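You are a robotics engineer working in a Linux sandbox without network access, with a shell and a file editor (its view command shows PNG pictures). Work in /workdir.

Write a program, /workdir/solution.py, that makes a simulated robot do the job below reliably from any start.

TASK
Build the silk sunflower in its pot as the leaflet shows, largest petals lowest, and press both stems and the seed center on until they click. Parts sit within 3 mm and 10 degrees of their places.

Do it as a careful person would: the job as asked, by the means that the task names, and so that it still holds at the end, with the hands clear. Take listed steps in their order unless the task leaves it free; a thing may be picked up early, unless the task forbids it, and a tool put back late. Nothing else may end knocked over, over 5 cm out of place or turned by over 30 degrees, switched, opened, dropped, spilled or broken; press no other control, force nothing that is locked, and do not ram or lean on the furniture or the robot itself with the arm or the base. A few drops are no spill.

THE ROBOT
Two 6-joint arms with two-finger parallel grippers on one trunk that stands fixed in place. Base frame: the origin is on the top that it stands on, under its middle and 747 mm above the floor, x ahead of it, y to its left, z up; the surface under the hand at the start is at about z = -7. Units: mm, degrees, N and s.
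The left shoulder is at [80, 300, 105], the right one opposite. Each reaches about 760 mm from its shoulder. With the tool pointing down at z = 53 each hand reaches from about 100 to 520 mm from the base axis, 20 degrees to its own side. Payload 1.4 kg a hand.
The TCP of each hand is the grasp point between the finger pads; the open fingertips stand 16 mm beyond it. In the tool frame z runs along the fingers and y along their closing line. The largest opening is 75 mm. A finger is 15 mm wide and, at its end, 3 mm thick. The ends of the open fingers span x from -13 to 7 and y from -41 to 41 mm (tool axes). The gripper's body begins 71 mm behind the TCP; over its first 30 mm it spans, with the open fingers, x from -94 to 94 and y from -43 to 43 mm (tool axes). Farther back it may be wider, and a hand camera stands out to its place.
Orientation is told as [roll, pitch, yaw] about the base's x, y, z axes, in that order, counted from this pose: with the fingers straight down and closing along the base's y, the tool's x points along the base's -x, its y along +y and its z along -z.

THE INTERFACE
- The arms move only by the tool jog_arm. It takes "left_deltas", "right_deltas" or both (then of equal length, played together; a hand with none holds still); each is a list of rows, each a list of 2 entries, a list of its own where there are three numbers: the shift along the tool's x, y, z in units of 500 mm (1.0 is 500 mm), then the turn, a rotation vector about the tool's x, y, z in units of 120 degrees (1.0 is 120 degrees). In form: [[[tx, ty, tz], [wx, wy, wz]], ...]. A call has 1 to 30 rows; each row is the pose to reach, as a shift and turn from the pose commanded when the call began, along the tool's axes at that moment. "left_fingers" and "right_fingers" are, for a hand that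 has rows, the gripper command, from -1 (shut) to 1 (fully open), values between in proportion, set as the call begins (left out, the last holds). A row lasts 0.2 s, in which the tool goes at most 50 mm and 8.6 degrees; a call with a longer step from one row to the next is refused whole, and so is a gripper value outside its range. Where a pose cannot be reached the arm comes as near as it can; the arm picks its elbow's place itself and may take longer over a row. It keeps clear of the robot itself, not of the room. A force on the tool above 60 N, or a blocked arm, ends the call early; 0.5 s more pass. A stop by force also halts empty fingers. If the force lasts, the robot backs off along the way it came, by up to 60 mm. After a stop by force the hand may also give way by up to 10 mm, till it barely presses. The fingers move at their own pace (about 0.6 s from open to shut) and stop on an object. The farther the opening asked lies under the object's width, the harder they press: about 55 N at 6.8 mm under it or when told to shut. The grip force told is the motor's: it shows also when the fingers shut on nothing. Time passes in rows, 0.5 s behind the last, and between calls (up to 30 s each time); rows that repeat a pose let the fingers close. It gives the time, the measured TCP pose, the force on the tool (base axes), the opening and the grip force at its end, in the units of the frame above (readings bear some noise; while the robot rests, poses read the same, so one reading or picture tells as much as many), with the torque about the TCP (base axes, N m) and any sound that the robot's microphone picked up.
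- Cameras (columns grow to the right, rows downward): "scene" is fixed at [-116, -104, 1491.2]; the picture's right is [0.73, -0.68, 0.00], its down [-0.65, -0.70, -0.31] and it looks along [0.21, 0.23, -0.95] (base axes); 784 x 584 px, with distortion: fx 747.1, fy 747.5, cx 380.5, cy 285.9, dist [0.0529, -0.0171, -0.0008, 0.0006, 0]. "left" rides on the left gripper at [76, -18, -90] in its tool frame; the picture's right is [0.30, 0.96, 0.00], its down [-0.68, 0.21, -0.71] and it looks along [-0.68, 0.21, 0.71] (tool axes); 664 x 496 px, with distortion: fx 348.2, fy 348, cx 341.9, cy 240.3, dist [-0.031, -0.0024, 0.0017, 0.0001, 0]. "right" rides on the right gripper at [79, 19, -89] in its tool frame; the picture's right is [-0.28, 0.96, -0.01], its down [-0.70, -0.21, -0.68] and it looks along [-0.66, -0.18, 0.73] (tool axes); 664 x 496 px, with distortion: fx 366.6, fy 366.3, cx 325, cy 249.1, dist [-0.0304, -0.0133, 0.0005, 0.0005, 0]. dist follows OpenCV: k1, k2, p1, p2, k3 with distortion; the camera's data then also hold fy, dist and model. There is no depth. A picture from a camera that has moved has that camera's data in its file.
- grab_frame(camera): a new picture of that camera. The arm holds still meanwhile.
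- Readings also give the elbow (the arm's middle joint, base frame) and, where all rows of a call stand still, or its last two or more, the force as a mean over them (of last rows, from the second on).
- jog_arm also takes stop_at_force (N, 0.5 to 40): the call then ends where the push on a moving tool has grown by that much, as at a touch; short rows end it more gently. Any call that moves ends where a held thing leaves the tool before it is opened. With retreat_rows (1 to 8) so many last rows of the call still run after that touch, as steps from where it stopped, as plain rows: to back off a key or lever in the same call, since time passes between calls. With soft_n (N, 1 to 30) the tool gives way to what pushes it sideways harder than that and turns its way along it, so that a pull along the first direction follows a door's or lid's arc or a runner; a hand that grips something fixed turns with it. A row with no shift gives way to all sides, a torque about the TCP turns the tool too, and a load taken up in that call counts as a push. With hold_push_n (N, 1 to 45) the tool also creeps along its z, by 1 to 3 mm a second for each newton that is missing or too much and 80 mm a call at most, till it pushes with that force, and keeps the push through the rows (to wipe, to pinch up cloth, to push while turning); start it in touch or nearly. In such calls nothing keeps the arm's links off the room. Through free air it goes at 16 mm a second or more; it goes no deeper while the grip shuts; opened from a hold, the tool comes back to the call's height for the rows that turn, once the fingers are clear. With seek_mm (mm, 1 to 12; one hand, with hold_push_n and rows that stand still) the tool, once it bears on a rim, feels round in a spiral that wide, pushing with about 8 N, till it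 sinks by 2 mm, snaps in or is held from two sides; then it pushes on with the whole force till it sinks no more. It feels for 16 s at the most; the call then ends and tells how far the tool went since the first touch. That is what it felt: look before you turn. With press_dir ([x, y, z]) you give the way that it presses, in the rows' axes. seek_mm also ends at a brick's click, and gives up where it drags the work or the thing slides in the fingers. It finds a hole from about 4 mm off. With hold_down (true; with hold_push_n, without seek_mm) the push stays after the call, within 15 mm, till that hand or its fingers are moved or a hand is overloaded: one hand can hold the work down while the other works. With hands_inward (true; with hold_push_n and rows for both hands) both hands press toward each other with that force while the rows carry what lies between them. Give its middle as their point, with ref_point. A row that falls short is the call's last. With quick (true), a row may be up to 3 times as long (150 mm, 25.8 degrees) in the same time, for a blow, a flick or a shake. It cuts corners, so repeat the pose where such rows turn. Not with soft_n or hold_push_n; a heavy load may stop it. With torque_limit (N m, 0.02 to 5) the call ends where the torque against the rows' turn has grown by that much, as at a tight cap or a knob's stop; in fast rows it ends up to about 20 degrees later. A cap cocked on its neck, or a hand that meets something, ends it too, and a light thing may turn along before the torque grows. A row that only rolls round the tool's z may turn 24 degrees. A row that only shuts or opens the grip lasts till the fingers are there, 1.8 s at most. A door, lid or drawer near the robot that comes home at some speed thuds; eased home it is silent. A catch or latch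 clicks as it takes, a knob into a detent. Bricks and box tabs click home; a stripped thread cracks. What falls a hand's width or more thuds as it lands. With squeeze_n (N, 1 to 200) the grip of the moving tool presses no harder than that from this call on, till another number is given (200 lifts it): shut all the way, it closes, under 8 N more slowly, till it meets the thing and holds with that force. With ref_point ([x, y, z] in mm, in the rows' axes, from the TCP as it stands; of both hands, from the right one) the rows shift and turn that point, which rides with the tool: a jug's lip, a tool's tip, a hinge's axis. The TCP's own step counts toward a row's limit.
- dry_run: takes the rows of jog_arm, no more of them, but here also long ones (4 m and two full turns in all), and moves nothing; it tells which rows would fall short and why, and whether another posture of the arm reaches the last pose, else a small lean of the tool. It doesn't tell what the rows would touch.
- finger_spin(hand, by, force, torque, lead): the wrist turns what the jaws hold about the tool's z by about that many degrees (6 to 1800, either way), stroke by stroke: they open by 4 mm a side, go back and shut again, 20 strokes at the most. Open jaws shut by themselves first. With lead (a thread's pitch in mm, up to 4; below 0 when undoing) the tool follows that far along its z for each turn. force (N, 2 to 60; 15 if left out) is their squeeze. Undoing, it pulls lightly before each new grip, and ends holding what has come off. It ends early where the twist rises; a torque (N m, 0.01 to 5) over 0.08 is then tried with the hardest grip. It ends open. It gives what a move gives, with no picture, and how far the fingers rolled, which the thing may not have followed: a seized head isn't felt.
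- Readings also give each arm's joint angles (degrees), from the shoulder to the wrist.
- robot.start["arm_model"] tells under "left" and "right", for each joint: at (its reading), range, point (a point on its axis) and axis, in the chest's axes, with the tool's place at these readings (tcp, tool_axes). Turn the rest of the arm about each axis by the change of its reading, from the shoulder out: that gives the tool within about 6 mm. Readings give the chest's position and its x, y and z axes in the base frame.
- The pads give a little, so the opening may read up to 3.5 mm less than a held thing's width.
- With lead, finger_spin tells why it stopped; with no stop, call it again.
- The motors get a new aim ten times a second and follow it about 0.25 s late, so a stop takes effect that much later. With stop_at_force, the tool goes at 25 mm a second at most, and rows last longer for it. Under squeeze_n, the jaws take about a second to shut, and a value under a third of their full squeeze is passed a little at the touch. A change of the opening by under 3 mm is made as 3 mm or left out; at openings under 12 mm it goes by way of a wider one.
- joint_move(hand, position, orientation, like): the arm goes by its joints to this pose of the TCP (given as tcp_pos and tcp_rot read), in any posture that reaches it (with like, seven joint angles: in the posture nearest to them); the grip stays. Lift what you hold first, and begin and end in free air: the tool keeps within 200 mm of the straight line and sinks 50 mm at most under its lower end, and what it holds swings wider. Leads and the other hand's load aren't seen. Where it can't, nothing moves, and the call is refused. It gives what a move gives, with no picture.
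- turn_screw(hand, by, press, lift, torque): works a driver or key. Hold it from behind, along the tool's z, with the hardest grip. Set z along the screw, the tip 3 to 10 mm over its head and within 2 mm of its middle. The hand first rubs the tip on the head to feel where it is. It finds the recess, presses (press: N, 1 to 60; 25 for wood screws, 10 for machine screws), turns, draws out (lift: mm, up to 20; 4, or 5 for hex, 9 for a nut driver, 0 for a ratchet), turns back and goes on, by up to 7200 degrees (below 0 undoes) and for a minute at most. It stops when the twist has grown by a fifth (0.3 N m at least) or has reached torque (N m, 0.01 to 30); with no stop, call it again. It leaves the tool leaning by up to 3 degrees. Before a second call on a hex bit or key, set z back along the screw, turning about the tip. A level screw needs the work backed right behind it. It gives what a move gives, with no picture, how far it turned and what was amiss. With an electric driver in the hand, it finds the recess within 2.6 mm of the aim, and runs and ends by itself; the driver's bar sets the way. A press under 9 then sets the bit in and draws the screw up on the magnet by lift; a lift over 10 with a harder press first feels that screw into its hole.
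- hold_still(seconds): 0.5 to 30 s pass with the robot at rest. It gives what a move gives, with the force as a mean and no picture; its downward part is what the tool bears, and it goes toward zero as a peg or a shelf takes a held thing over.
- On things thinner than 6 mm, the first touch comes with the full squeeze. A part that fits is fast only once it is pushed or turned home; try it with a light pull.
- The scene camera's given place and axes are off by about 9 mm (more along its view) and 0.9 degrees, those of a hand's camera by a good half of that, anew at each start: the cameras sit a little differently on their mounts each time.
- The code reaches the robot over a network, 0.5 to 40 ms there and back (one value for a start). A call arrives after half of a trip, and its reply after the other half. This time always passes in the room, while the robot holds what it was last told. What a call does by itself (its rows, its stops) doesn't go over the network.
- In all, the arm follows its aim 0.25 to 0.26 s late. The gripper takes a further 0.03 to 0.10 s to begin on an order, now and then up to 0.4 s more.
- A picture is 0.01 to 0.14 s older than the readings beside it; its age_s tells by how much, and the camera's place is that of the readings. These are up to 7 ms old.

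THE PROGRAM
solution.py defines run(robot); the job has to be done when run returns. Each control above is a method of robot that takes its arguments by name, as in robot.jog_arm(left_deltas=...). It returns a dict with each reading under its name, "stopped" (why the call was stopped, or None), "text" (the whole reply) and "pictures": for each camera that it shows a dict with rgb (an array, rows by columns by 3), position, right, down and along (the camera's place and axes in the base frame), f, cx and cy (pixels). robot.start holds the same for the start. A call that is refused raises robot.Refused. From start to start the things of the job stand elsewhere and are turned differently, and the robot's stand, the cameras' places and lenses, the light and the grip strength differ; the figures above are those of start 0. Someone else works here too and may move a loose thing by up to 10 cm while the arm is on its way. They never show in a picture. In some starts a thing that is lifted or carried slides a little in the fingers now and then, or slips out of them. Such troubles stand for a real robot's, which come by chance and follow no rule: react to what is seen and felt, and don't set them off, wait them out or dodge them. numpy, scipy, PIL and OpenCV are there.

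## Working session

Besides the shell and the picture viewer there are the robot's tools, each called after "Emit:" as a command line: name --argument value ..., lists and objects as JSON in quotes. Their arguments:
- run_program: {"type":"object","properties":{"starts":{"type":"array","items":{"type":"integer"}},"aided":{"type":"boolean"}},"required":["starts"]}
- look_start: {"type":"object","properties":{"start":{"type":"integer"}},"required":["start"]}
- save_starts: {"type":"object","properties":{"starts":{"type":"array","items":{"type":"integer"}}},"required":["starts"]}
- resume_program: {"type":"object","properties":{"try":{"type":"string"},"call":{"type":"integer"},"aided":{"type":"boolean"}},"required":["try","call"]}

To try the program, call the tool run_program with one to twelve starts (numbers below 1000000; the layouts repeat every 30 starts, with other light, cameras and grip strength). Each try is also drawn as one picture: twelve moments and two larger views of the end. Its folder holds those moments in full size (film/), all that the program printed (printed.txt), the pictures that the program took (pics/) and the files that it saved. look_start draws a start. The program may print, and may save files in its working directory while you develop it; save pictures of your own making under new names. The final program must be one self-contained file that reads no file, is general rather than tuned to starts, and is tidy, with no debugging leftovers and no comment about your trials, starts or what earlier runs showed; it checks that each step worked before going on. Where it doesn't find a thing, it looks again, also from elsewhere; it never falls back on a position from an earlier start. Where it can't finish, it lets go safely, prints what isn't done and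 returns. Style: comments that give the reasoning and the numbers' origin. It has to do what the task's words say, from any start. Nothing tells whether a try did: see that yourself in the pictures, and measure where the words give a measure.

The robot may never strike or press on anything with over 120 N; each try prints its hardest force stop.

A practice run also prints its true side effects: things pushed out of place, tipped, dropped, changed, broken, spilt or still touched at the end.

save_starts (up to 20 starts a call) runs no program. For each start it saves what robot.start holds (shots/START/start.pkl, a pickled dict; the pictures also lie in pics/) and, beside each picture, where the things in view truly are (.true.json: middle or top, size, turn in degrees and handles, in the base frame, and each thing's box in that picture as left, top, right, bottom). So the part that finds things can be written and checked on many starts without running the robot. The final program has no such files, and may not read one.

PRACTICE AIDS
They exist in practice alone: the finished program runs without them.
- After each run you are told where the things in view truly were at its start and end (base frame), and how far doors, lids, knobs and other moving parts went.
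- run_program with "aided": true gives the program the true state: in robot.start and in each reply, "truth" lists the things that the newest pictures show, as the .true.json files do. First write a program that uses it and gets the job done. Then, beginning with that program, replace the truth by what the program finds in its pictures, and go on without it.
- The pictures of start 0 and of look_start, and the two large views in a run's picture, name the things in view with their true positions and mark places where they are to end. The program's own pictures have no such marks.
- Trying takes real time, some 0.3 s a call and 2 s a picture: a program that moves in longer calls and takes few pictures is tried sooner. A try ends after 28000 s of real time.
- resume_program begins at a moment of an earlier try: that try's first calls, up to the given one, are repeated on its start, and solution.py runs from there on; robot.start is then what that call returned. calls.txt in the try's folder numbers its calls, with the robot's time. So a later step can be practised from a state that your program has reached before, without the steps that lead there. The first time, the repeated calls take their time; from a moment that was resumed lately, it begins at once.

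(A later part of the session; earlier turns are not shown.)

```bash
cd /workdir && cat dev/src/64_parts.py dev/src/66_spot.py dev/src/70_rig.py dev/src/72_look.py
```

```text
# ---------------------------------------------------------------------------------------------
# The parts. Sizes were measured in close pictures and hold for a pot 100 mm wide; the whole kit
# is scaled by one factor, which is measured on the pot. A part's frame has its origin in the
# middle of its top (of the collar or hub, where it has one).
# ---------------------------------------------------------------------------------------------
class Kind:
    def __init__(self, name, model, tall, length, body, width=0.0, depth=0.0, grips=None, marks=None,
                 hanging=None, lifted_model=None):
        self.name, self.model = name, model
        self.lifted_model = lifted_model or model  # what can be relied on in the fingers or on the flower
        self.tall = tall  # its top over the table, as it waits
        self.length = length  # from its top to its bottom, along its axis
        self.body = np.array(body, float)  # upright cylinders round it: x, y, radius, low, high
        self.hanging = np.array(hanging or body, float)  # the same once it is lifted: petals droop
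        self.width, self.depth = width, depth  # where it is gripped: diameter, and fingertips below its top
        self.grips = grips  # how far (degrees) the closing line may be turned from its y; None if it is round
        self.marks = marks  # points on it and beside it that tell which way it faces
        self.reach = (norm(self.body[:, :2]) + self.body[:, 2]).max()


def marks_along(points, aside):
    """Points on a part (weight 1) and beside it (weight -1), for both its mirror halves."""
    on = np.array(points, float)
    return np.vstack([np.c_[on, np.ones(len(on))], np.c_[on + aside, -np.ones(len(on))]])


ROUND, NEAR_SIDE, FAR_SIDE = (0, 180), (0, 65), (110, 180)
HUB_BODY = [0, 0, 12, -10, 0]


def sleeve(radius, bore, length, tint, sunk=0.0):
    """A collar or a hub; `sunk` is how far the mouth of its bore lies under its outer rim."""
    return Round([(radius, 0), (radius, -length)], tint,
                 [(bore, -sunk, dark, ROUND), (radius, 0, None, NEAR_SIDE)], spacing=0.7)


def petal_ring(size, tall, radius, *hanging):
    return Kind(size + " petal ring", sleeve(11.4, 4.1, 9.8, None, 0.2), tall, 10.0,
                [HUB_BODY, [0, 0, radius, -tall, -4]], 22.8, 7.0, hanging=[HUB_BODY, *hanging],
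                lifted_model=sleeve(11.5, 4.1, 9.8, None, 0.6).above(-5))


POT = Kind("pot", Round([(50, 0), (50, -12)], None, [(46, 0, green, NEAR_SIDE), (45.7, -3, green, FAR_SIDE),
                                                     (10.1, -0.2, pure_green, ROUND)], -6, 2.0),
           66.7, 66.7, [[0, 0, 50, -66.7, 0]])
# The stems are gripped just over their shoulders, so that they cannot slide up under the press.
LOWER = Kind("lower stem", Round([(2.5, 0), (3.8, -2), (3.8, -13.6), (5.65, -15.6), (5.65, -61), (8.5, -61),
                                  (8.5, -67), (4.7, -67), (4.7, -93), (3.2, -95.3)], green),
             101.0, 95.3, [[0, 0, 8.5, -95.3, 0]], 11.3, 58.0)
# With both leaves on, only its tip shows, green on green; the collar under it tells where that is.
TIP_AND_COLLAR = Round([*LOWER.model.profile[:3], (3.8, -15.6), (11.2, -15.6), (11.2, -30)], green,
                       [(6.05, -15.6, dark, NEAR_SIDE), (11.2, -15.6, None, NEAR_SIDE)], -24)
UPPER = Kind("upper stem", Round([(2.5, 0), (3.7, -2), (3.7, -54), (7.6, -54), (7.6, -90)], green),
             95.7, 90.0, [[0, 0, 7.6, -90, 0]], 7.4, 51.0)
# The bow's x runs along the loop that is on the right when its tails point at the viewer. It is
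# gripped between the loops and well above the tails, in whose fork a fingertip would catch.
BOW_COLLAR = sleeve(11.2, 6.05, 14.95, red)
BOW = Kind("bow", BOW_COLLAR, 15.0, 15.0, [[0, -6, 45, -15, 0]], 22.4, 6.0, 20.0,
           np.vstack([marks_along([[s * (3 + 19 * u), -11 - 30 * u, -10 - 4.5 * u] for u in np.linspace(0.3, 0.9, 7)]
                                  + [[s * x, 0, -8] for x in (15, 18, 42)], [side * 7, side * s * 6, 0])
                      for s in (1, -1) for side in (1, -1)]), lifted_model=BOW_COLLAR.above(-7))
LEAF = Kind("leaf", sleeve(11.2, 6.05, 14.95, green), 15.0, 15.0,
            [[0, 0, 12, -15, 0], [48, 0, 28, -15, 0], [75, 0, 17, -15, -4]],
            22.4, 11.0, 40.0,
            np.vstack([marks_along([[x, s * (y - 3), z] for x, y, z in ((35, 23, -5), (40, 25.5, -5), (46, 26.5, -5.5),
                                                                       (53, 25, -6.5), (60, 22, -7.5), (68, 17.5, -9),
                                                                       (75, 13, -11), (83, 7, -13))], [0, s * 6, 0])
                       for s in (1, -1)]))
CALYX = Kind("calyx", sleeve(11.4, 4.1, 9.8, None).above(-5), 9.8, 10.0, [HUB_BODY, [0, 0, 43, -10, -4]], 22.8, 7.0,
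             hanging=[HUB_BODY, [0, 0, 43, -18, -4]])
LARGE = petal_ring("large", 12.6, 74, [0, 0, 40, -22, -4], [0, 0, 68, -50, -20])
MIDDLE = petal_ring("middle", 13.1, 63, [0, 0, 38, -22, -4], [0, 0, 58, -44, -16])
SMALL = petal_ring("small", 11.7, 50, [0, 0, 49, -26, -4])
SEED = Kind("seed center", Round([(15.3, 0), (21.2, -2), (24.4, -6.5), (24.7, -19.9)], dark, spacing=1.5),
            20.0, 20.0, [[0, 0, 25, -20, 0]], 49.4, 15.0)
BLOCK = Kind("stem block", None, 34.0, 34.0, [[0, 0, 66, -34, 0]])
BLOCK_HALF, STEM_HOLES = np.array([62.0, 28.5, 17.0]), np.array([[33.4, 0, 0], [-33.4, 0, 0]])
STEMS, RINGS = (LOWER, UPPER), (LARGE, MIDDLE, SMALL)
# The leaflet's steps. Its pictures show the lower leaf 10 degrees from the bow's right loop and
# the upper leaf over the left loop.
ORDER = [POT, LOWER, BOW, LEAF, LEAF, UPPER, CALYX, LARGE, MIDDLE, SMALL, SEED]
LEAF_TURNS = (10.0, 180.0)


class Thing:
    """A part and where it is, in the base frame or in a tool frame."""

    def __init__(self, kind, p, R, scale, lifted=False):
        self.kind, self.p, self.R, self.scale = kind, p, R, scale
        self.body, self.model = (kind.hanging, kind.lifted_model) if lifted else (kind.body, kind.model)
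        self.shown = kind.tall - 35.0 if kind in STEMS else kind.length + 1  # how much of it is in sight
        self.lean = 1.5 if kind in STEMS + RINGS else 0.4  # how far off upright it may stand, degrees
        self.guide = None  # a coarse model by which it is found, if its own is easily mistaken
        self.views = []  # the pictures in which it was measured, until it is touched
        self.doubt = 0.0  # how far from here it has to be looked for, if it fell or was not seen, mm

    def moved(self, p, R):
        """The thing as it is carried, seen from a frame in which its present frame has the pose p, R."""
        return Thing(self.kind, p + R @ self.p, R @ self.R, self.scale, lifted=True)

    @property
    def facing(self):
        return bearing_of(self.R[:, 0])

    @property
    def middle(self):
        """The middle of its outline, on the base frame's floor."""
        return at_height(self.p + self.R[:, :2] @ self.kind.body[:, :2].mean(0), 0.0)

    def on_axis(self, below):
        return self.p - below * self.scale * self.R[:, 2]

    def solids(self):
        if self.kind is BLOCK:
            return [Box(self.on_axis(BLOCK_HALF[2]), self.R, BLOCK_HALF * self.scale + [3, 3, 0])]
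        return [Post(self.p + self.R @ [x, y, 0], radius + self.doubt, self.p[2] + low, self.p[2] + high)
                for x, y, radius, low, high in self.body * self.scale]

    def balls(self):
        balls = []
        for x, y, radius, low, high in self.body * self.scale:
            size = min(radius, 9.0)
            for z in np.linspace(low + size, high - size, int((high - low) / 12)) if high - low > 24 else [(low + high) / 2]:
                for out in np.arange(radius - size, -0.1, -2 * size):
                    balls += [[*(np.array([x, y, z]) + out * level(a)), size]
                              for a in np.linspace(0, 360, int(3 * out / size) + 1, endpoint=False)]
        balls = np.array(balls)
        return np.c_[self.p + balls[:, :3] @ self.R.T, balls[:, 3]]




# ---------------------------------------------------------------------------------------------
# Spotting: a picture is laid flat on the table, and each part's outline is tried on its colour.
# ---------------------------------------------------------------------------------------------
CELL, FINE = 10.0, 2.5  # mm; what is hidden is worked out on the coarse map, shapes on the fine one
MAP = np.stack(np.meshgrid(np.arange(-150, 801, CELL), np.arange(-1000, 1001, CELL), [0.0], indexing="ij"), -1)[:, :, 0]


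def disc(radius, x=0.0):
    return x, 0, x, 0, radius


# For each colour: hue and saturation (with the table as grey), the heights between which it is
# seen, the overlap that a true match has, and the outlines of the things of that colour as
# strokes: from x, y to x, y, and half the width.
COLOURS = [((56, 88), (0.28, 0.85), (63.5,), 0.89, {POT: (disc(45.5),)}),
           ((12, 46), (0.22, 0.72), (3.0, 32.0), 0.72, {BLOCK: tuple((-48, y, 48, y, 14.5) for y in (-14, 0, 14))}),
           ((2, 46), (0.3, 0.85), (2.0, 14.0), 0.92, {SEED: (disc(24.5),)}),
           ((28, 58), (0.72, 1.0), (4.0,), 0.94, {LARGE: (disc(67),), MIDDLE: (disc(56.5),), SMALL: (disc(45.5),)}),
           ((-28, 11), (0.36, 1.0), (7.0,), 0.62,
            {BOW: (disc(14), (-36, 0, 36, 0, 11), (0, 0, 20, -34, 6), (0, 0, -20, -34, 6))}),
           ((88, 155), (0.26, 1.0), (7.0,), 0.82,
            {CALYX: (disc(38),), LEAF: (disc(13), (0, 0, 85, 0, 6), disc(26, 47), disc(19, 62), disc(12, 74))})]
LOOK_ALIKE = {kind: set(kinds) for kinds in [STEMS] + [colour[-1] for colour in COLOURS] for kind in kinds}


def grey_of(views):
    """The colour that a camera gives the grey table: the brighter half of what lies between the arms."""
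    cells = MAP[25:55:2, 70:131:2].reshape(-1, 3)
    colours = np.vstack([colours_at(view, view.pixels(cells))[view.shows(cells)] for view in views])
    return np.median(colours[colours.min(1) >= np.median(colours.min(1))], 0)


def has_colour(colours, grey, kind):
    """Whether a picture's colours are those of a kind of part."""
    (first, last), (pale, full) = next(colour[:2] for colour in COLOURS if kind in colour[-1])
    hue, saturation, _ = cv2.split(cv2.cvtColor(colours / np.float32(grey), cv2.COLOR_RGB2HSV))
    return ((hue - first) % 360 < last - first) & (saturation > pale) & (saturation <= full)


def in_sight(eye, points, solids):
    """Whether no solid stands between the eye and points on the table; flat things do not count."""
    sight = (eye - points)[..., None, :]
    passing = points[..., None, :] + np.minimum(np.arange(0.0, 480, 16), norm(sight))[..., None] * unit(sight)
    return np.all((distance_to(solids, passing) > 7) | (passing[..., 2] < points[..., None, 2] + 26), -1)


def finer(coarse):
    return cv2.resize(coarse.astype(np.float32), None, fx=CELL / FINE, fy=CELL / FINE)


def colour_map(view, mask, heights, solids):
    """Fine maps of where the colour is, and of where it could have been seen."""
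    on, seen = 1.0, 1.0
    for z in heights:
        points = MAP + z * UP
        pixels, shown = view.pixels(points), view.shows(points) & (unit(view.place - points)[..., 2] > 0.2)
        coloured = cv2.remap(mask, finer(pixels), None, cv2.INTER_LINEAR) > 0.5
        near = shown & ndimage.maximum_filter(coloured[2::4, 2::4], 13)
        for cells in np.array_split(np.argwhere(near), near.sum() // 1000 + 1):
            shown[tuple(cells.T)] = in_sight(view.place, points[tuple(cells.T)], solids)
        on, seen = on * coloured, seen * (finer(shown) > 0.99)
    # Closing fills the gaps between the sepals, in the bow's loops and behind the stems.
    on = cv2.morphologyEx(np.float32(on * seen), cv2.MORPH_CLOSE, cv2.getStructuringElement(cv2.MORPH_ELLIPSE, (5, 5)))
    return np.float32(on * seen), np.float32(seen)


@lru_cache(maxsize=1000)
def stencils(strokes, facing, scale):
    """An outline's inside and a band round it, on the fine map, with the origin in the middle."""
    strokes = np.array(strokes, float) * scale
    steps = np.arange(-44, 45) * FINE
    points = np.stack(np.meshgrid(steps, steps, indexing="ij"), -1) @ turn([0, 0, facing])[:2, :2]
    start, run = strokes[:, :2], strokes[:, 2:4] - strokes[:, :2]
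    off = points[:, :, None] - start
    along = np.clip((off * run).sum(-1) / ((run ** 2).sum(1) + 1e-9), 0, 1)
    out = (norm(off - along[..., None] * run) - strokes[:, 4]).min(-1)
    return np.float32(out <= 0), np.float32((out > 0) & (out < 14))


def matches(on, seen, strokes, scale):
    """The best places of one outline on a piece of the map: cell, facing, overlap, share in sight."""
    facings = np.arange(0.0, 360, 6) if len(strokes) > 1 else np.zeros(1)
    overlaps, wholes = [], []
    for facing in facings:
        inside, band = stencils(strokes, facing, scale)
        hit, spill, shown, around = (cv2.filter2D(a, -1, b, borderType=cv2.BORDER_CONSTANT)
                                     for a in (on, seen) for b in (inside, band))
        overlaps.append(hit / (0.3 * inside.sum() + 0.7 * shown + spill))
        wholes.append((shown + around) / (inside.sum() + band.sum()))
    overlap, turned = np.max(overlaps, 0), np.argmax(overlaps, 0)
    return [(np.array([i, j]), facings[turned[i, j]], overlap[i, j], wholes[turned[i, j]][i, j])
            for i, j in np.argwhere((overlap > 0.35) & (overlap == ndimage.maximum_filter(overlap, 15)))]


class Sighting:
    """A thing in one picture: its overlap against a true match's, and the share of it in sight."""

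    def __init__(self, thing, score, whole):
        self.thing, self.score, self.whole = thing, score, whole


def spot(view, grey, table, scale, solids):
    """What a picture seems to show, the best match first."""
    found = []
    for _, _, heights, usual, outlines in COLOURS:
        mask = np.float32(has_colour(view.smooth, grey, next(iter(outlines))))
        on, seen = colour_map(view, mask, table + scale * np.array(heights), solids)
        for patch in ndimage.find_objects(ndimage.label(cv2.blur(on, (15, 15)) > 0.25)[0]):
            window = tuple(slice(max(s.start - 24, 0), s.stop + 24) for s in patch)
            for kind, strokes in outlines.items():
                for cell, facing, overlap, whole in matches(on[window], seen[window], strokes, scale):
                    place = MAP[0, 0, :2] + FINE * (cell + [s.start for s in window] + 0.5) - CELL / 2
                    thing = Thing(kind, at_height(place, table + scale * kind.tall), turn([0, 0, facing]), scale)
                    found.append(Sighting(thing, overlap / usual, whole))
    kept = []  # outlines compete for a place
    for match in sorted(found, key=lambda match: -match.score):
        if match.score > 0.6 and all(norm(match.thing.middle - other.thing.middle) > 55 for other in kept):
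            kept.append(match)
    return kept


class Rig:
    """Both arms and what is known of the table."""

    def __init__(self, robot):
        self.robot, self.rng = robot, np.random.default_rng(0)
        self.table, self.scale, self.sized = -7.0, 1.0, False  # until the pot is measured
        self.headroom = 0.0  # how high over the table the arms stay while things on it are unknown
        self.wall = 0.0  # how far to the left the room is known to be free
        self.fixed = {}  # solids to keep clear of, by name
        self.loose = []  # the things that wait on the table
        self.flower = []  # the pot and the parts on it, from the bottom up
        self.hints = []  # things that were glimpsed, to be looked at better when they are needed
        self.missed = []  # things that a close look did not show where they had been sighted
        self.places = [foot_of(side) for side in SIDES.values()]  # points known to be on the table
        self.grey = {}  # the table's colour by arm; None stands for the scene camera
        self.unchecked = []  # the part that has yet to be inspected: as it should sit, and as it was left
        self.fallen = set()  # kinds of parts that have slipped out of the fingers
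        self.jams = self.corrections = 0  # of the present part
        self.faults = []  # what could not be set right
        self.facing, self.planned = 0.0, False  # the bearing of the bow's right loop, and whether it is chosen
        self.clicks = 0  # heard since the present part came over its peg
        self.working = None
        self.arms = [Arm(self, name) for name in SIDES]

    def listen(self, reply):
        heard = reply["text"].partition("heard:")[2]
        self.clicks += "snap" in heard or "click" in heard
        return reply

    def note(self, reply):
        for arm in self.arms:
            arm.note(reply)
        return self.listen(reply)

    def picture(self, camera):
        return self.listen(self.robot.grab_frame(camera=camera))["pictures"][camera]

    def other(self, arm):
        return self.arms[1 - self.arms.index(arm)]

    def retire(self, arm):
        if norm((arm.q - arm.rest) * JOINT_STRIDE) > 50:
            self.working = arm
            arm.travel(arm.rest, margin=35)

    def use(self, arm):
        """One arm works at a time; the other one rests."""
        self.retire(self.other(arm))
        self.working = arm
        return arm

    def widen(self, wall):
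        self.wall = max(self.wall, wall)
        for arm in self.arms:
            arm.choose_rest()

    def solids(self, arm=None, without=()):
        """What stands in an arm's way, or will once it is that arm's turn."""
        solids = STAND + list(self.fixed.values())
        if arm is not None:
            other = self.other(arm)
            middles, radii = other.balls(other.q if arm is self.working else other.rest)
            solids = solids + [Balls(middles, radii + 25 + arm.shyness)]
        things = self.loose + self.flower + self.unchecked
        return solids + [solid for thing in things if thing not in without for solid in thing.solids()]

    def bounds(self, handled=()):
        """The table and the wall. A part that is handled tells best how low the table lies under it."""
        table = min([self.table + self.headroom] + [thing.p[2] - thing.kind.tall * thing.scale for thing in handled])
        return [Plane(UP, table), Plane([0, -1, 0], -self.wall)]

    def waiting(self, kind):
        return [thing for thing in self.loose if thing.kind is kind]


# ---------------------------------------------------------------------------------------------
# Close looks
# ---------------------------------------------------------------------------------------------
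# A part in plain sight shows over 80 % of its edges, one on the flower over 50, a wrong place about 25.
GOOD_SHARE, FAIR_SHARE, POOR_SHARE = 0.6, 0.48, 0.28


class Missing(Trouble):
    """A thing is not where it was thought to be."""

    def __init__(self, thing):
        super().__init__("the %s is not where it was" % thing.kind.name)
        self.thing = thing


def in_frame(arm, local, margin):
    """Whether the hand's camera shows points of the tool frame, `margin` mm clear of the fingers."""
    eye, axes = arm.mount
    seen = (local - eye) @ axes
    shown = np.all(np.abs(seen[..., :2]) < [0.82, 0.61] * seen[..., 2:], -1)
    shown[shown] = ~behind_fingers(eye, local[shown], FULL_OPENING if arm.held is None else arm.width, margin)
    return shown


def view_posture(arm, middle, size, distance, elevation, before=(), without=(), also=None):
    """A posture whose camera has a free sight of a point, from another side than the views `before`.

    `size` is how far the sight has to be free to its sides and up and down; `also` are points
    that had better be in the picture too.
    """
    rng, count, (eye, axes) = arm.rig.rng, 4000, arm.mount
    load, solids = arm.load(), arm.rig.solids(arm, without)
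    for stretch in (1.2, 1.2, 1.6, 2.0, 2.0, 2.5):
        yaws = arm.heading(middle) + rng.uniform(-110, 110, count)
        R = tool_axes(yaws, rng.uniform(-15, 55, count))
        flat = rng.uniform([-0.8, -0.6], [0.8, 0.4], (count, 2))
        away = distance * rng.uniform(0.9, 1.0 + rng.uniform(0, stretch, count))
        p = middle - (R @ (eye + away[:, None] * unit(np.c_[flat, np.ones(count)]) @ axes.T)[..., None])[..., 0]
        q, room = arm.solve(p, R)
        places = p + R @ eye
        across = unit(np.cross(middle - places, UP))
        keys = middle + np.stack([a * size[0] * across + b * size[1] * UP
                                  for b in (0, 1, -1) for a in (0, 1, -1)], 1)
        local = (keys - p[:, None]) @ R
        slope = np.degrees(np.arcsin(unit(places - middle)[:, 2]))
        score = (-3 * away / distance - np.abs(slope - elevation) / 15 - norm(flat) + 4 * steady(arm.side, q)
                 - np.abs(yaws - arm.heading(middle)) / 90 - norm((q - arm.q) * JOINT_STRIDE) / 500)
        if also is not None:
            score += 3 * in_frame(arm, (also - p[:, None]) @ R, 3.0).mean(1)
        if before:
            apart = np.array([norm(unit(places - middle) - unit(view.place - middle)) for view in before]).min(0)
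            score += 6 * np.minimum(apart, 0.8)
        best = np.flatnonzero((room > 4) & (slope > 3) & in_frame(arm, local, 3.0).all(1))
        best = best[np.argsort(-score[best])]
        for first in range(0, len(best), 40):
            chunk = best[first:first + 40]
            free = arm.gaps(q[chunk], arm.hand(FULL_OPENING if arm.held is None else 0.0)) > 16
            rays = unit(local[chunk] - eye)
            past = norm(np.cross(rays[:, :, None], load[:, :3] - eye)) - load[:, 3]
            free &= np.all((past > 0) | (rays @ (load[:, :3] - eye).T < 0), (1, 2))
            shares = np.linspace(0.05, 0.95, 19)[:, None, None]
            sight = keys[chunk][:, None, :3] * (1 - shares) + places[chunk][:, None, None] * shares
            free &= distance_to(solids, sight).min((1, 2)) > 0
            if free.any():
                return q[chunk[free.argmax()]]
    raise Cramped("no place to look from")


def look_at(arm, *where, **more):
    arm.travel(view_posture(arm, *where, **more), FULL_OPENING if arm.held is None else None)
    return arm.look()


def fit_thing(thing, views, search, sizing=False):
    spread = [max(search / 3, 5.0)] * 2 + [12.0 if thing.kind in RINGS or thing.doubt else 5.0]
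    spread += [thing.lean, thing.lean, 0, 0.02 * sizing]
    model, p, upright = thing.model.above(-thing.shown), thing.p, turn([0, 0, thing.facing])
    if thing.guide is not None:
        p, search = fit_model(thing.guide, views, p, upright, thing.scale, spread, search).p, 3.5
    tips = [thing.R] + [turn(18 * level(a)) @ upright for a in range(0, 360, 72)] if thing.lean > 3 else [upright]
    scales = np.arange(0.93, 1.09, 0.015) if sizing else [thing.scale]
    return max((fit_model(model, views, p, R, scale, spread, search) for R in tips for scale in scales),
               key=lambda fit: sum(fit.shares))


def facing_in(thing, views, droop=0.0):
    """The turn about its axis (degrees) that best lays a leaf's or the bow's marks on its colour."""
    turns, marks = np.arange(-180.0, 180), thing.kind.marks
    axes = thing.R @ turn(np.multiply.outer(turns, UP)) @ turn([0, droop, 0])
    points = thing.p + thing.scale * marks[:, :3] @ axes.transpose(0, 2, 1)
    score = -0.02 * np.abs(turns)  # where little of it is in sight, it stays as it was thought to be
    for view in views:
        coloured = has_colour(colours_at(view, view.pixels(points)), view.arm.rig.grey[view.arm], thing.kind)
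        score = score + ((coloured - 0.5) * view.shows(points) * marks[:, 3]).sum(1)
    return turns[np.argmax(ndimage.gaussian_filter1d(score, 2.5, mode="wrap"))]


def measure(arm, thing, count=2, sizing=False, earlier=()):
    """Look at a thing from `count` sides and put it where these and the `earlier` pictures show it.

    Pictures of the peg also take in the part that has just been put on it.
    """
    kind, beside, on_table = thing.kind, arm.rig.unchecked, thing in arm.rig.loose
    half = min(thing.shown + 8 * bool(beside), 60.0) / 2 if kind is not POT else 4.0
    wide = max(45.0 if kind is POT else 26.0 if kind is SEED else 14.0, 0.7 * thing.doubt)
    distance = max(165.0 if kind is POT else 140.0, 2.4 * thing.doubt)
    elevation = 45.0 if kind not in STEMS else 38.0 if beside else 25.0
    marked, tried, good = (beside or [thing])[0], [], []
    while len(good) < count:
        marks = None if marked.kind.marks is None else marked.p + marked.kind.marks[::5, :3] @ marked.R.T
        tried.append(look_at(arm, thing.on_axis(half), (wide, half + 3), distance, elevation,
                             [*earlier, *tried], [thing, *beside], marks))
        fit = fit_thing(thing, [*earlier, *good, tried[-1]], 8.0 + thing.doubt / 4 if good else max(thing.doubt, 18.0), sizing)
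        if fit.share > (GOOD_SHARE if on_table or thing.doubt else FAIR_SHARE) and (on_table or sizing or abs(fit.p[2] - thing.p[2]) < 9):
            good.append(tried[-1])
            for other in arm.rig.flower + beside if not on_table else []:  # the flower moves as one
                other.p = other.p + (fit.p - thing.p) * (other is not thing)
            thing.p, thing.R, thing.scale = fit.p, fit.R, fit.scale
        elif len(tried) - len(good) == 3 or fit.share < POOR_SHARE and not good:
            raise Missing(thing)
    thing.views = [*earlier, *good]
    if thing.doubt:
        thing.doubt = 0.0
        measure(arm, thing)
    elif kind.marks is not None:
        thing.R = thing.R @ turn([0, 0, facing_in(thing, good)])


def find_flower(arm):
    """Someone may have moved the pot: look for its rim from farther off."""
    parts, views = arm.rig.flower + arm.rig.unchecked, []
    pot = parts[0]
    steps = np.arange(-105.0, 106, 35)
    places = [pot.p + [x, y, 0] for x in steps for y in steps if np.hypot(x, y) < pot.doubt + 15]
    for _ in range(3):
        views.append(look_at(arm, pot.p, (75.0, 7.0), 270.0, 40.0, views, parts))
        fit = max((fit_model(pot.model, views[-1:], place, pot.R, pot.scale, [10, 10, 1.0, 0, 0, 0, 0.02], 24.0)
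                   for place in places), key=lambda fit: fit.hits)
        if fit.share > POOR_SHARE:
            shift = at_height(fit.p - pot.p, 0.0)
            for part in parts:
                part.p, part.doubt = part.p + shift, 0.0
            return
    raise Trouble("the pot is not to be seen")
```

```bash
cd /workdir && cat dev/src/74_survey.py dev/src/80_pick.py
```

```text
# ---------------------------------------------------------------------------------------------
# Looking the table over from above
# ---------------------------------------------------------------------------------------------
TALL_THINGS, FLAT_THINGS = 122.0, 25.0  # headroom while the pot or the stems are unknown, or only other parts


def high_postures(arm):
    """Many safe postures well over the table, with their tool poses."""
    rng, count = arm.rig.rng, 6000
    headings = rng.uniform(-105, 105, count)
    p = arm.foot + level(headings) * rng.uniform(130, 450, (count, 1)) + rng.uniform(150, 350, (count, 1)) * UP
    R = tool_axes(headings + rng.uniform(-100, 100, count), rng.uniform(-25, 50, count))
    R = R @ turn(rng.uniform([-20, 0, -30], [20, 0, 30], (count, 3)))
    q, room = arm.solve(p, R)
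    good = np.flatnonzero((room > 6) & upright_enough(q) & steady(arm.side, q))
    good = good[np.concatenate([arm.gaps(q[chunk], arm.hand(FULL_OPENING)) > 38 for chunk in np.array_split(good, 10)])]
    if not len(good):
        raise Trouble("no room over the table for the %s arm" % arm.name)
    return q[good], p[good], R[good]


def varied_views(arm, middle, count):
    """Pictures that all look toward one place, with the joints as different as can be."""
    q, p, R = high_postures(arm)
    toward = (unit(middle - p - R @ arm.mount[0]) * (R @ arm.mount[1][:, 2])).sum(1)
    q, chosen = q[np.argsort(-np.minimum(toward, np.cos(np.radians(33))), kind="stable")[:6 * count]], [0]
    while len(chosen) < count:
        chosen.append(norm(q[:, None] - q[chosen]).min(1).argmax())
    views = []
    while chosen:
        arm.travel(q[chosen.pop(norm((q[chosen] - arm.q) * JOINT_STRIDE).argmin())], FULL_OPENING, margin=35)
        views.append(arm.look())
    return views


def leaflet_box(specks, rng):
    """The leaflet's printed face holds most of the specks. Its bare rim is 25 mm wide, its prop 165 deep."""
    near = specks[np.all((specks > [280, -900, 25]) & (specks < [1000, 900, 330]), 1)]
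    if len(near) < 60:
        raise Trouble("the leaflet was not seen")
    a, b, c = near[rng.integers(len(near), size=(3, 300))]
    normals = np.cross(b - a, c - a)
    on = np.abs(near @ normals.T - (a * normals).sum(1)) < 4 * norm(normals)
    face = near[on[:, on.sum(0).argmax()]]
    inward = np.linalg.svd(face - face.mean(0), full_matrices=False)[2][2]
    inward *= np.sign(inward[0])
    across = unit(np.cross(UP, inward))
    axes = np.stack([inward, across, np.cross(inward, across)], 1)
    low, high = np.sort(face @ axes, 0)[[1, -2]] + [[0, -38, -150], [165, 38, 22]]
    return Box(axes @ (low + high) / 2, axes, (high - low) / 2)


def first_look(rig):
    """Calibrate the arms, find the leaflet and take hints from the scene camera.

    Nothing is known yet, so the table counts as full: things up to 115 mm high anywhere, the
    leaflet leaning back from about the hands' starting line, and the wall just beside the left
    arm's foot plate.
    """
    rig.headroom = TALL_THINGS
    scenes = [View(rig.robot.start["pictures"]["scene"])]
    rig.fixed = {"leaflet": Box([600, -145, 55], turn([0, 22, 0]), [185, 605, 165]),
                 "scene camera": Balls(scenes[0].place[None], np.array([90.0]))}
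    middles, radii = rig.arms[0].balls(rig.arms[0].q)
    rig.widen(max(440.0, (middles[:, 1] + radii).max() + 10))
    for arm in rig.arms:
        p, _ = arm.pose
        arm.line(p - 60 * level(arm.heading(p)) + 50 * UP, tool_axes(arm.heading(p), 10))
        rig.retire(arm)
    views = []
    for count in (16, 10, 10):
        for arm in rig.arms:
            scenes.append(View(rig.picture("scene")))
            views += varied_views(rig.use(arm), np.array([570.0, -70, 120]), count)
        try:
            rig.fixed["leaflet"] = leaflet_box(calibrate(rig.arms, views), rig.rng)
            break
        except Trouble as trouble:
            print("More pictures are needed:", trouble)
    else:
        raise Trouble("the arms could not be calibrated")
    scenes.append(View(rig.picture("scene")))
    rig.grey = {arm: grey_of([view for view in views + scenes if view.arm is arm]) for arm in (*rig.arms, None)}
    for scene in scenes:
        take_in(rig, scene, [])


def overview(rig, points, weights):
    """A picture from above of as many of the points as can be, and how well it shows each (0 to 1)."""
    choices = []
    for arm in rig.arms:
        q, p, R = (column[:700] for column in high_postures(arm))
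        places = (p + R @ arm.mount[0])[:, None]
        # Near and steep is best.
        sight = (in_frame(arm, (points - p[:, None]) @ R, 6.0) * unit(places - points)[..., 2] ** 2
                 * np.minimum(380 / norm(places - points), 1))
        for k in np.argsort(-sight @ weights)[:max(1500 // len(points), 5)]:
            clear = sight[k] * in_sight(places[k], points, rig.solids(arm))
            choices.append((clear @ weights * (1.15 if arm is rig.working else 1), arm, q[k], clear))
    _, arm, q, clear = max(choices, key=lambda choice: choice[0])
    rig.use(arm).travel(q, FULL_OPENING, margin=35)
    return arm.look(), clear


def lacking(rig, kinds):
    known = [thing.kind for thing in rig.loose + rig.flower]
    return {kind for kind in kinds if known.count(kind) < kinds.count(kind)}


def unsettled(thing):
    """A fallen part may lean on another; a ring that has hung stands up to 25 mm higher, on its petals."""
    thing.p, thing.doubt, thing.lean = thing.p + (12 if thing.kind in RINGS else 4) * UP, 30.0, 8.0
    return thing


def nearness(thing, others):
    """How far a thing lies from those of the others that it could be taken for; 130 mm stands for none."""
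    return np.array([norm(thing.middle - other.middle) for other in others if other.kind in LOOK_ALIKE[thing.kind]] + [130.0])


def take_in(rig, view, kinds, need=0.0):
    """Note what a picture shows: sure things of the kinds that are asked for, and hints.

    The scene camera's place is off by centimetres, and seen aslant a part's height stretches its
    outline; so only a hand camera's steep view of a whole thing is sure, unless close looks there
    have come to nothing. As the `need` grows from 0 to 1, less will do.
    """
    hints = []
    for match in spot(view, rig.grey[view.arm], rig.table, rig.scale, rig.solids(view.arm)):
        thing, kind = match.thing, match.thing.kind
        if view.arm is not None and match.score > 0.7 and kind not in (SEED, BLOCK):  # brown may be a shadow
            rig.widen(thing.p[1] + kind.reach + 30)  # the room goes on that far at least
        if nearness(thing, rig.loose).min() < 30:
            continue
        sure = (view.arm is not None and unit(view.place - thing.p)[2] > 0.66 - 0.15 * need
                and match.whole > 0.85 - 0.4 * need and np.sum(nearness(thing, rig.missed) < 110) < 2 + int(4 * need))
        fallen = lacking(rig, kinds) & rig.fallen & LOOK_ALIKE[kind]
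        if kind in RINGS and fallen:  # it may stand on its drooped petals, which hides its size
            kind = fallen.pop()
            thing = Thing(kind, thing.p, thing.R, thing.scale)
        elif match.score < (0.78 if kind in fallen else 0.86) - 0.15 * need:
            sure = False
        if not sure or kind not in lacking(rig, kinds):
            hints.append(thing)
            continue
        (rig.flower if kind is POT else rig.loose).append(unsettled(thing) if kind in rig.fallen else thing)
        if kind is BLOCK:
            rig.loose += [stem_in(thing, hole, LOWER) for hole in STEM_HOLES]  # until they are told apart
    rig.hints = hints + rig.hints


def search(rig, kinds):
    """Look until things of all these kinds are known: where there are hints, else all over the table."""
    around = np.array([radius * level(a) for radius in (25, 70, 115) for a in range(0, 360, 45)])
    cells = MAP[::7, ::7].reshape(-1, 3)
    cells = cells[np.min([norm(cells - arm.foot) for arm in rig.arms], 0) < 700]
    seen, tried = np.zeros(len(cells)), []
    for need in np.linspace(0, 1, 50):
        wanted = lacking(rig, kinds)
        if not wanted:
            return

        def news(hint):
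            """Most for a hint apart from known things and in front of the robot; less after each look at it."""
            looks = sum(norm(hint.middle - place) < 40 for place in tried)
            return (nearness(hint, rig.loose).min() * 0.4 ** looks * bool(LOOK_ALIKE[hint.kind] & wanted)
                    - norm(hint.middle - [300, 0, 0]) / 100)

        if max(map(news, rig.hints), default=0) < 32:
            take_in(rig, View(rig.picture("scene")), kinds)
        hint = max(rig.hints, key=news, default=None)
        if hint is not None and news(hint) >= 32:
            tried.append(hint.middle)
            view, _ = overview(rig, at_height(hint.middle, hint.p[2]) + around, np.repeat([3.0, 3.0, 1.0], 8))
        else:
            view, clear = overview(rig, cells, np.exp(-4 * seen))
            seen += clear
            tried = tried[1:]  # in time, each hint gets another look
        take_in(rig, view, kinds, need)
    if lacking(rig, kinds):
        raise Lost("not found: " + ", ".join(kind.name for kind in lacking(rig, kinds)))


def stem_in(block, hole, kind):
    return Thing(kind, block.p + block.scale * (block.R @ hole + (kind.tall - BLOCK.tall) * UP), np.eye(3), block.scale)


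def nearest_arm(rig, thing):
    """The arm that has a thing nearest to the middle of its reach."""
    return rig.use(min(rig.arms, key=lambda arm: abs(norm(thing.middle - arm.foot) - 330)))


def tell_stems(rig, block):
    """See which of the stems that still wait stands in which hole."""
    arm, guessed = nearest_arm(rig, block), [thing for thing in rig.loose if thing.kind in STEMS]
    kinds = [kind for kind in ORDER[len(rig.flower):] if kind in STEMS]
    ways = [[stem_in(block, hole, kind) for hole, kind in zip(holes, kinds)] for holes in (STEM_HOLES, STEM_HOLES[::-1])]
    views, scores = [], np.zeros(2)
    while len(views) < 2 or np.ptp(scores) < 0.3:
        if len(views) == 4:
            raise Missing(block)
        views.append(look_at(arm, block.p + 32 * UP, (42.0, 34.0), 190.0, 30.0, views, guessed))
        scores += [np.mean([fit_thing(stem, views[-1:], 10.0).share for stem in way]) for way in ways]
    rig.loose = [thing for thing in rig.loose if thing not in guessed] + ways[scores.argmax()]


def take_stock(rig):
    """Find whatever is still needed and not known. The tall things come first, for the arms' sake."""
    if not rig.sized:
        search(rig, [POT, BLOCK])
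        rig.headroom, pot = FLAT_THINGS, rig.flower[0]
        measure(nearest_arm(rig, pot), pot, 3, sizing=True)
        rig.scale, rig.table, rig.sized = pot.scale, pot.p[2] - POT.tall * pot.scale, True
        for thing in rig.loose:
            thing.scale, thing.p[2] = rig.scale, rig.table + thing.kind.tall * rig.scale
    search(rig, [kind for kind in ORDER if kind not in STEMS] + [BLOCK] * (UPPER in ORDER[len(rig.flower):]))
    rig.headroom, rig.hints = 0.0, []
    if len(rig.waiting(LOWER)) == 2:
        tell_stems(rig, rig.waiting(BLOCK)[0])
    rig.places += [thing.middle for thing in rig.loose + rig.flower[:1]]


# ---------------------------------------------------------------------------------------------
# Gripping. The closing line is always level. The arm reaches high or far only with its fingers
# leaning forward, and a part keeps that lean from the table to the flower.
# ---------------------------------------------------------------------------------------------
LEANS, BEARINGS = np.r_[-24.0, -12.0, 0:51:5], np.arange(0.0, 360, 10)
TIP_HALF, TIP_LENGTH = 5.9, 15.5  # the corners of a fingertip, from the TCP
SPARE_OPENING = 16.0
# Newtons. Push fits take up to 38 and friction some more; the robot stops at 60.
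LASTING_PRESS, HARD_PRESS, MOST_PRESS = 19.0, 46.0, 54.0


def grip_pose(thing, yaw, lean):
    """The tool pose that has the thing's axis on the pads, a little ahead of their lowest corner."""
    tipped = swing(UP, thing.R[:, 2])
    R = tipped @ tool_axes(yaw, lean)
    lean = np.asarray(lean)[..., None]
    way = np.where(lean < 0, -1, 1)
    corner = thing.on_axis(thing.kind.depth) - level(yaw) @ tipped.T * way * (0.4 + 5.5 * (1 - np.abs(lean) / 55) ** 2)
    return corner - way * TIP_HALF * R[..., 0] - TIP_LENGTH * R[..., 2], R


def strongest_press(arm, q, spot, hand):
    """The push (N) up to which the robot lets the motors aim where they have to."""
    pushes = np.linspace(19, HARD_PRESS, 10)
    allowed = [(joint_room(arm.reading_for(aim)) > 0) & (clearance(arm, aim, hand) > SAFE_GAP)
               for aim in (q + push_offsets(arm.side, q, spot, push) for push in pushes)]
    return np.r_[15, pushes][np.cumprod(allowed, 0).sum(0)]


def ease(arm, thing, rise, without, pressing=False):
    """For each lean and bearing, how well the arm holds the thing there and up to `rise` higher.

    From 0 to 8, by the room left to the joint stops and to things around; below 0 it cannot.
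    """
    leans, yaws = (a.ravel() for a in np.meshgrid(LEANS, BEARINGS + thing.facing, indexing="ij"))
    p, R = grip_pose(thing, yaws, leans)
    q, room = zip(*(arm.solve(p + z * UP, R) for z in (0, rise / 2, rise)))
    score = np.minimum(np.min(room, 0) - 2.5, 8.0)
    hand = hand_balls(thing.kind.width + SPARE_OPENING, arm.told_mount[0])
    for postures in q:
        open_ = np.flatnonzero(score > 0)
        if len(open_):
            score[open_] = np.minimum(score[open_], (arm.gaps(postures[open_], hand, without) - SAFE_GAP) * 2)
    # Upright fingers straight ahead of a well bent arm are steadiest and best calibrated.
    score *= np.clip((q[0][:, 2] - 25) / 35, 0.2, 1)
    score *= 1 - 0.3 * np.abs(wrap(yaws - arm.heading(thing.p))) / 180 - 0.3 * np.abs(leans - 15) / 35
    open_ = np.flatnonzero(score > 0)
    if pressing and len(open_):
        spot = ((thing.p - p)[:, None] @ R)[open_, 0]
        score[open_] *= (strongest_press(arm, q[0][open_], spot, hand) / HARD_PRESS) ** 5
    return score.reshape(len(LEANS), len(BEARINGS))


def lift_for(kind):
    """How far the hand comes and goes straight: past a stem's tip, or till the petals hang free."""
    return max(35.0, kind.depth + 14, 0 if kind in STEMS else 4 - kind.hanging[:, 3].min())


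def table_ease(arm, thing, gone=()):
    return ease(arm, thing, lift_for(thing.kind), [thing, *gone])


class Grip:
    """The best way for an arm to take a thing, given its ease here and where the thing is to go."""

    def __init__(self, arm, thing, here, there):
        self.arm, self.thing = arm, thing
        if thing.kind.grips is None:
            both = np.minimum(here, there.max(1, keepdims=True))
        else:
            off = np.abs(wrap(2 * BEARINGS)) / 2 / thing.kind.grips
            both = np.where(off <= 1, np.minimum(here, there) * (1 - 0.4 * off ** 2), -1.0)
        row, column = np.unravel_index((both + 0.01 * here * (both > 0)).argmax(), both.shape)
        self.score, self.lean, self.yaw = both[row, column], LEANS[row], BEARINGS[column] + thing.facing


def best(grips):
    return max(grips, key=lambda grip: grip.score)


def confirm(arm, thing):
    """A last look: someone may have moved the thing while the hand was on its way.

    Also, the robot's stand can give under a far stretched arm, so that the earlier views put the
    thing too near or too far. Its size in this picture tells that to about a millimetre.
    """
    model, views = thing.model.above(-thing.shown), [arm.look()]
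    fit = fit_model(model, views, thing.p, thing.R, thing.scale, [0.8, 0.8, 0.3, 0.2, 0.2, 0, 0], 3.5)
    free = fit_model(model, views, thing.p, thing.R, thing.scale, [8.0, 8.0, 8.0, 0.2, 0.2, 0, 0], 10.0)
    if free.share > max(0.8, fit.share + 0.03) and 3.0 < norm(free.p - thing.p) < 15.0:
        fit = free
    elif fit.share < 0.42 or norm(fit.p - thing.p) > (4.5 if fit.share > 0.8 else 3.0):
        raise Missing(thing)
    thing.p = fit.p


def holds(arm, thing):
    """Whether the opening fits the thing; the pads give by up to 3.5 mm."""
    return -4.5 < arm.width - thing.kind.width * thing.scale < 2.5


def take(grip, rise):
    """Come straight down from `rise` above a thing and shut the fingers on it."""
    arm, thing, kind = grip.arm, grip.thing, grip.thing.kind
    opening = kind.width * thing.scale + SPARE_OPENING
    p, R = grip_pose(thing, grip.yaw, grip.lean)
    spot = R.T @ (thing.p - p)
    arm.approach(p + rise * UP, R, opening + SPARE_OPENING)
    if thing in arm.rig.loose:
        confirm(arm, thing)
    arm.line(thing.p - R @ spot + 14 * UP, R, opening=opening)
    arm.centre(spot, thing.p + 12 * UP, 0.8)
    if not arm.creep(spot, thing.p, 3.0) and arm.point(spot)[2] > thing.p[2] + 2.5:
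        raise Missing(thing)
    arm.fingers(0.0, 200.0 if kind in (*STEMS, SEED) else 30.0)
    if not holds(arm, thing):
        arm.fingers(opening)
        raise Missing(thing)
    p, R = arm.pose
    arm.held = held = thing.moved(-R.T @ p, R.T)
    held.p[1] -= held.on_axis(kind.depth)[1]  # the pads have centred it


def pick(grip):
    arm, thing, kind = grip.arm, grip.thing, grip.thing.kind
    take(grip, lift_for(kind))
    arm.rig.loose.remove(thing)
    arm.source, arm.tries = thing, 0
    if kind in STEMS:  # out of its 29 mm hole, without dragging the block
        arm.creep(arm.held.on_axis(kind.length), thing.on_axis(kind.length) + 32 * thing.R[:, 2], 4.0, 0.5)
    arm.withdraw()
    check_hold(arm)


def check_hold(arm, bumped=False):
    """See how the part sits in the fingers; True if it has turned there.

    One picture cannot tell a shift along its line of sight, so that is left as it was.
    """
    held, view = arm.held, arm.look()
    p, R = view.tool
    part = held.moved(p, R)
    pivot = part.on_axis(part.kind.depth - 3)
    ray = unit(pivot - view.place)
    side = unit(np.cross(ray, part.R[:, 2]))

    def fit_from(tip, turning, search):
        tipped = turn(tip * R[:, 1])
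        return fit_model(part.model, [view], pivot + tipped @ (part.p - pivot), tipped @ part.R, part.scale,
                         [0.2, 3.0, 3.0, turning, turning, 0, 0.01], search, 0.0,
                         (pivot, np.stack([ray, side, np.cross(side, ray)], 1)))

    firm, free = fit_from(0, 0.4, 4.0), fit_from(0, 5.0, 4.0)
    if free.share < 0.7 and (firm.share < 0.5 or norm(firm.p - part.p) > 1.2):
        free = max([free] + [fit_from(tip, 5.0, 12.0) for tip in (0, 8, -8, 18, -18)], key=lambda fit: fit.hits * fit.share)
    # A part that sits still often fits a little better when turned, so that alone proves nothing.
    likely = bumped and free.share > 0.75 and angle_between(free.R[:, 2], part.R[:, 2]) > 3.0
    turned = free.hits > firm.hits * (1.1 if likely else 1.44)
    fit = free if turned else firm
    if not holds(arm, held) or fit.share < 0.4:
        raise Missing(held)
    if turned or norm(fit.p - part.p) > 2.5:
        print("The %s has slid in the fingers." % held.kind.name)
    held.p, held.R = R.T @ (fit.p - p), R.T @ fit.R
    return turned


def placing_pose(arm, target, easy):
    """The tool pose that has the held part upright at the target, from the table of ease there."""
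    held = arm.held
    lean = np.degrees(np.arctan2(-held.R[0, 2], -held.R[2, 2]))
    yaw = target.facing - bearing_of(tool_axes(0.0, lean) @ held.R[:, 0])
    if held.kind.grips is None:
        yaw = target.facing + BEARINGS[easy[np.abs(LEANS - lean).argmin()].argmax()]
    R = tool_axes(yaw, lean)
    R = swing(R @ held.R[:, 2], UP) @ R
    return target.p - R @ held.p, R


def let_go(arm):
    """Open the fingers and draw the hand straight up; gives the part as it was left."""
    arm.relax()
    thing = arm.held.moved(*arm.pose)
    arm.fingers(thing.kind.width * thing.scale + SPARE_OPENING)
    arm.held = None
    arm.withdraw()
    return thing


def put_down(arm, place):
    """Lower the held part until the table bears it; a ring may stay standing on its drooped petals."""
    kind = place.kind
    p, R = placing_pose(arm, place, table_ease(arm, place))
    arm.approach(p + lift_for(kind) * UP, R)
    end, goal = arm.held.on_axis(kind.length), place.on_axis(kind.length)
    if kind in STEMS:
        goal = at_height(enter(arm, place.on_axis(kind.tall - BLOCK.tall), ASIDES), goal[2])
    arm.creep(end, goal - 0.5 * UP, 4.0)
    arm.rig.loose.append(unsettled(place) if kind in RINGS else place)
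    let_go(arm)


def free_places(rig, thing, count):
    """Places for a part with room round them, among points that are known to be on the table."""
    solids, places = rig.solids(without=[thing]), []
    for _ in range(1500):
        point = rig.rng.dirichlet(np.ones(3)) @ rig.rng.choice(rig.places, 3)
        place = Thing(thing.kind, at_height(point, rig.table + thing.kind.tall * rig.scale),
                      turn([0, 0, rig.rng.uniform(0, 360)]), rig.scale)
        if (norm(point - rig.flower[0].middle) > 160 and len(places) < count
                and all(distance_to(solids, at_height(post.place, post.low + 5)) > post.radius + 16 for post in place.solids())):
            places.append(place)
    return places


def set_aside(rig, thing, onward):
    """Move a part to a place from which an arm can take it on; `onward` is each arm's ease at its goal."""
    here, choices = {arm: table_ease(arm, thing) for arm in rig.arms}, []
    for place in free_places(rig, thing, 40):
        there = {arm: table_ease(arm, place, [thing]) for arm in rig.arms}
        first = best(Grip(arm, thing, here[arm], there[arm]) for arm in rig.arms)
        second = best(Grip(arm, place, there[arm], onward[arm]) for arm in rig.arms)
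        if min(first.score, second.score) > 0:
            choices.append((first.score * second.score, first.arm, place))
    if not choices:
        raise Cramped("no way to take the %s" % thing.kind.name)
    _, arm, place = max(choices, key=lambda choice: choice[0])
    print("Setting the %s down elsewhere, for a better grip." % thing.kind.name)
    fetch(rig.use(arm), thing, table_ease(arm, place, [thing]))
    put_down(arm, place)


def fetch(arm, thing, there):
    measure(arm, thing)
    grip = Grip(arm, thing, table_ease(arm, thing), there)
    if grip.score <= 0:
        raise Cramped("the %s arm has no grip on the %s" % (arm.name, thing.kind.name))
    note(thing.kind.name, arm.name, "score %.1f lean %d yaw %.0f" % (grip.score, grip.lean, grip.yaw))
    pick(grip)
```

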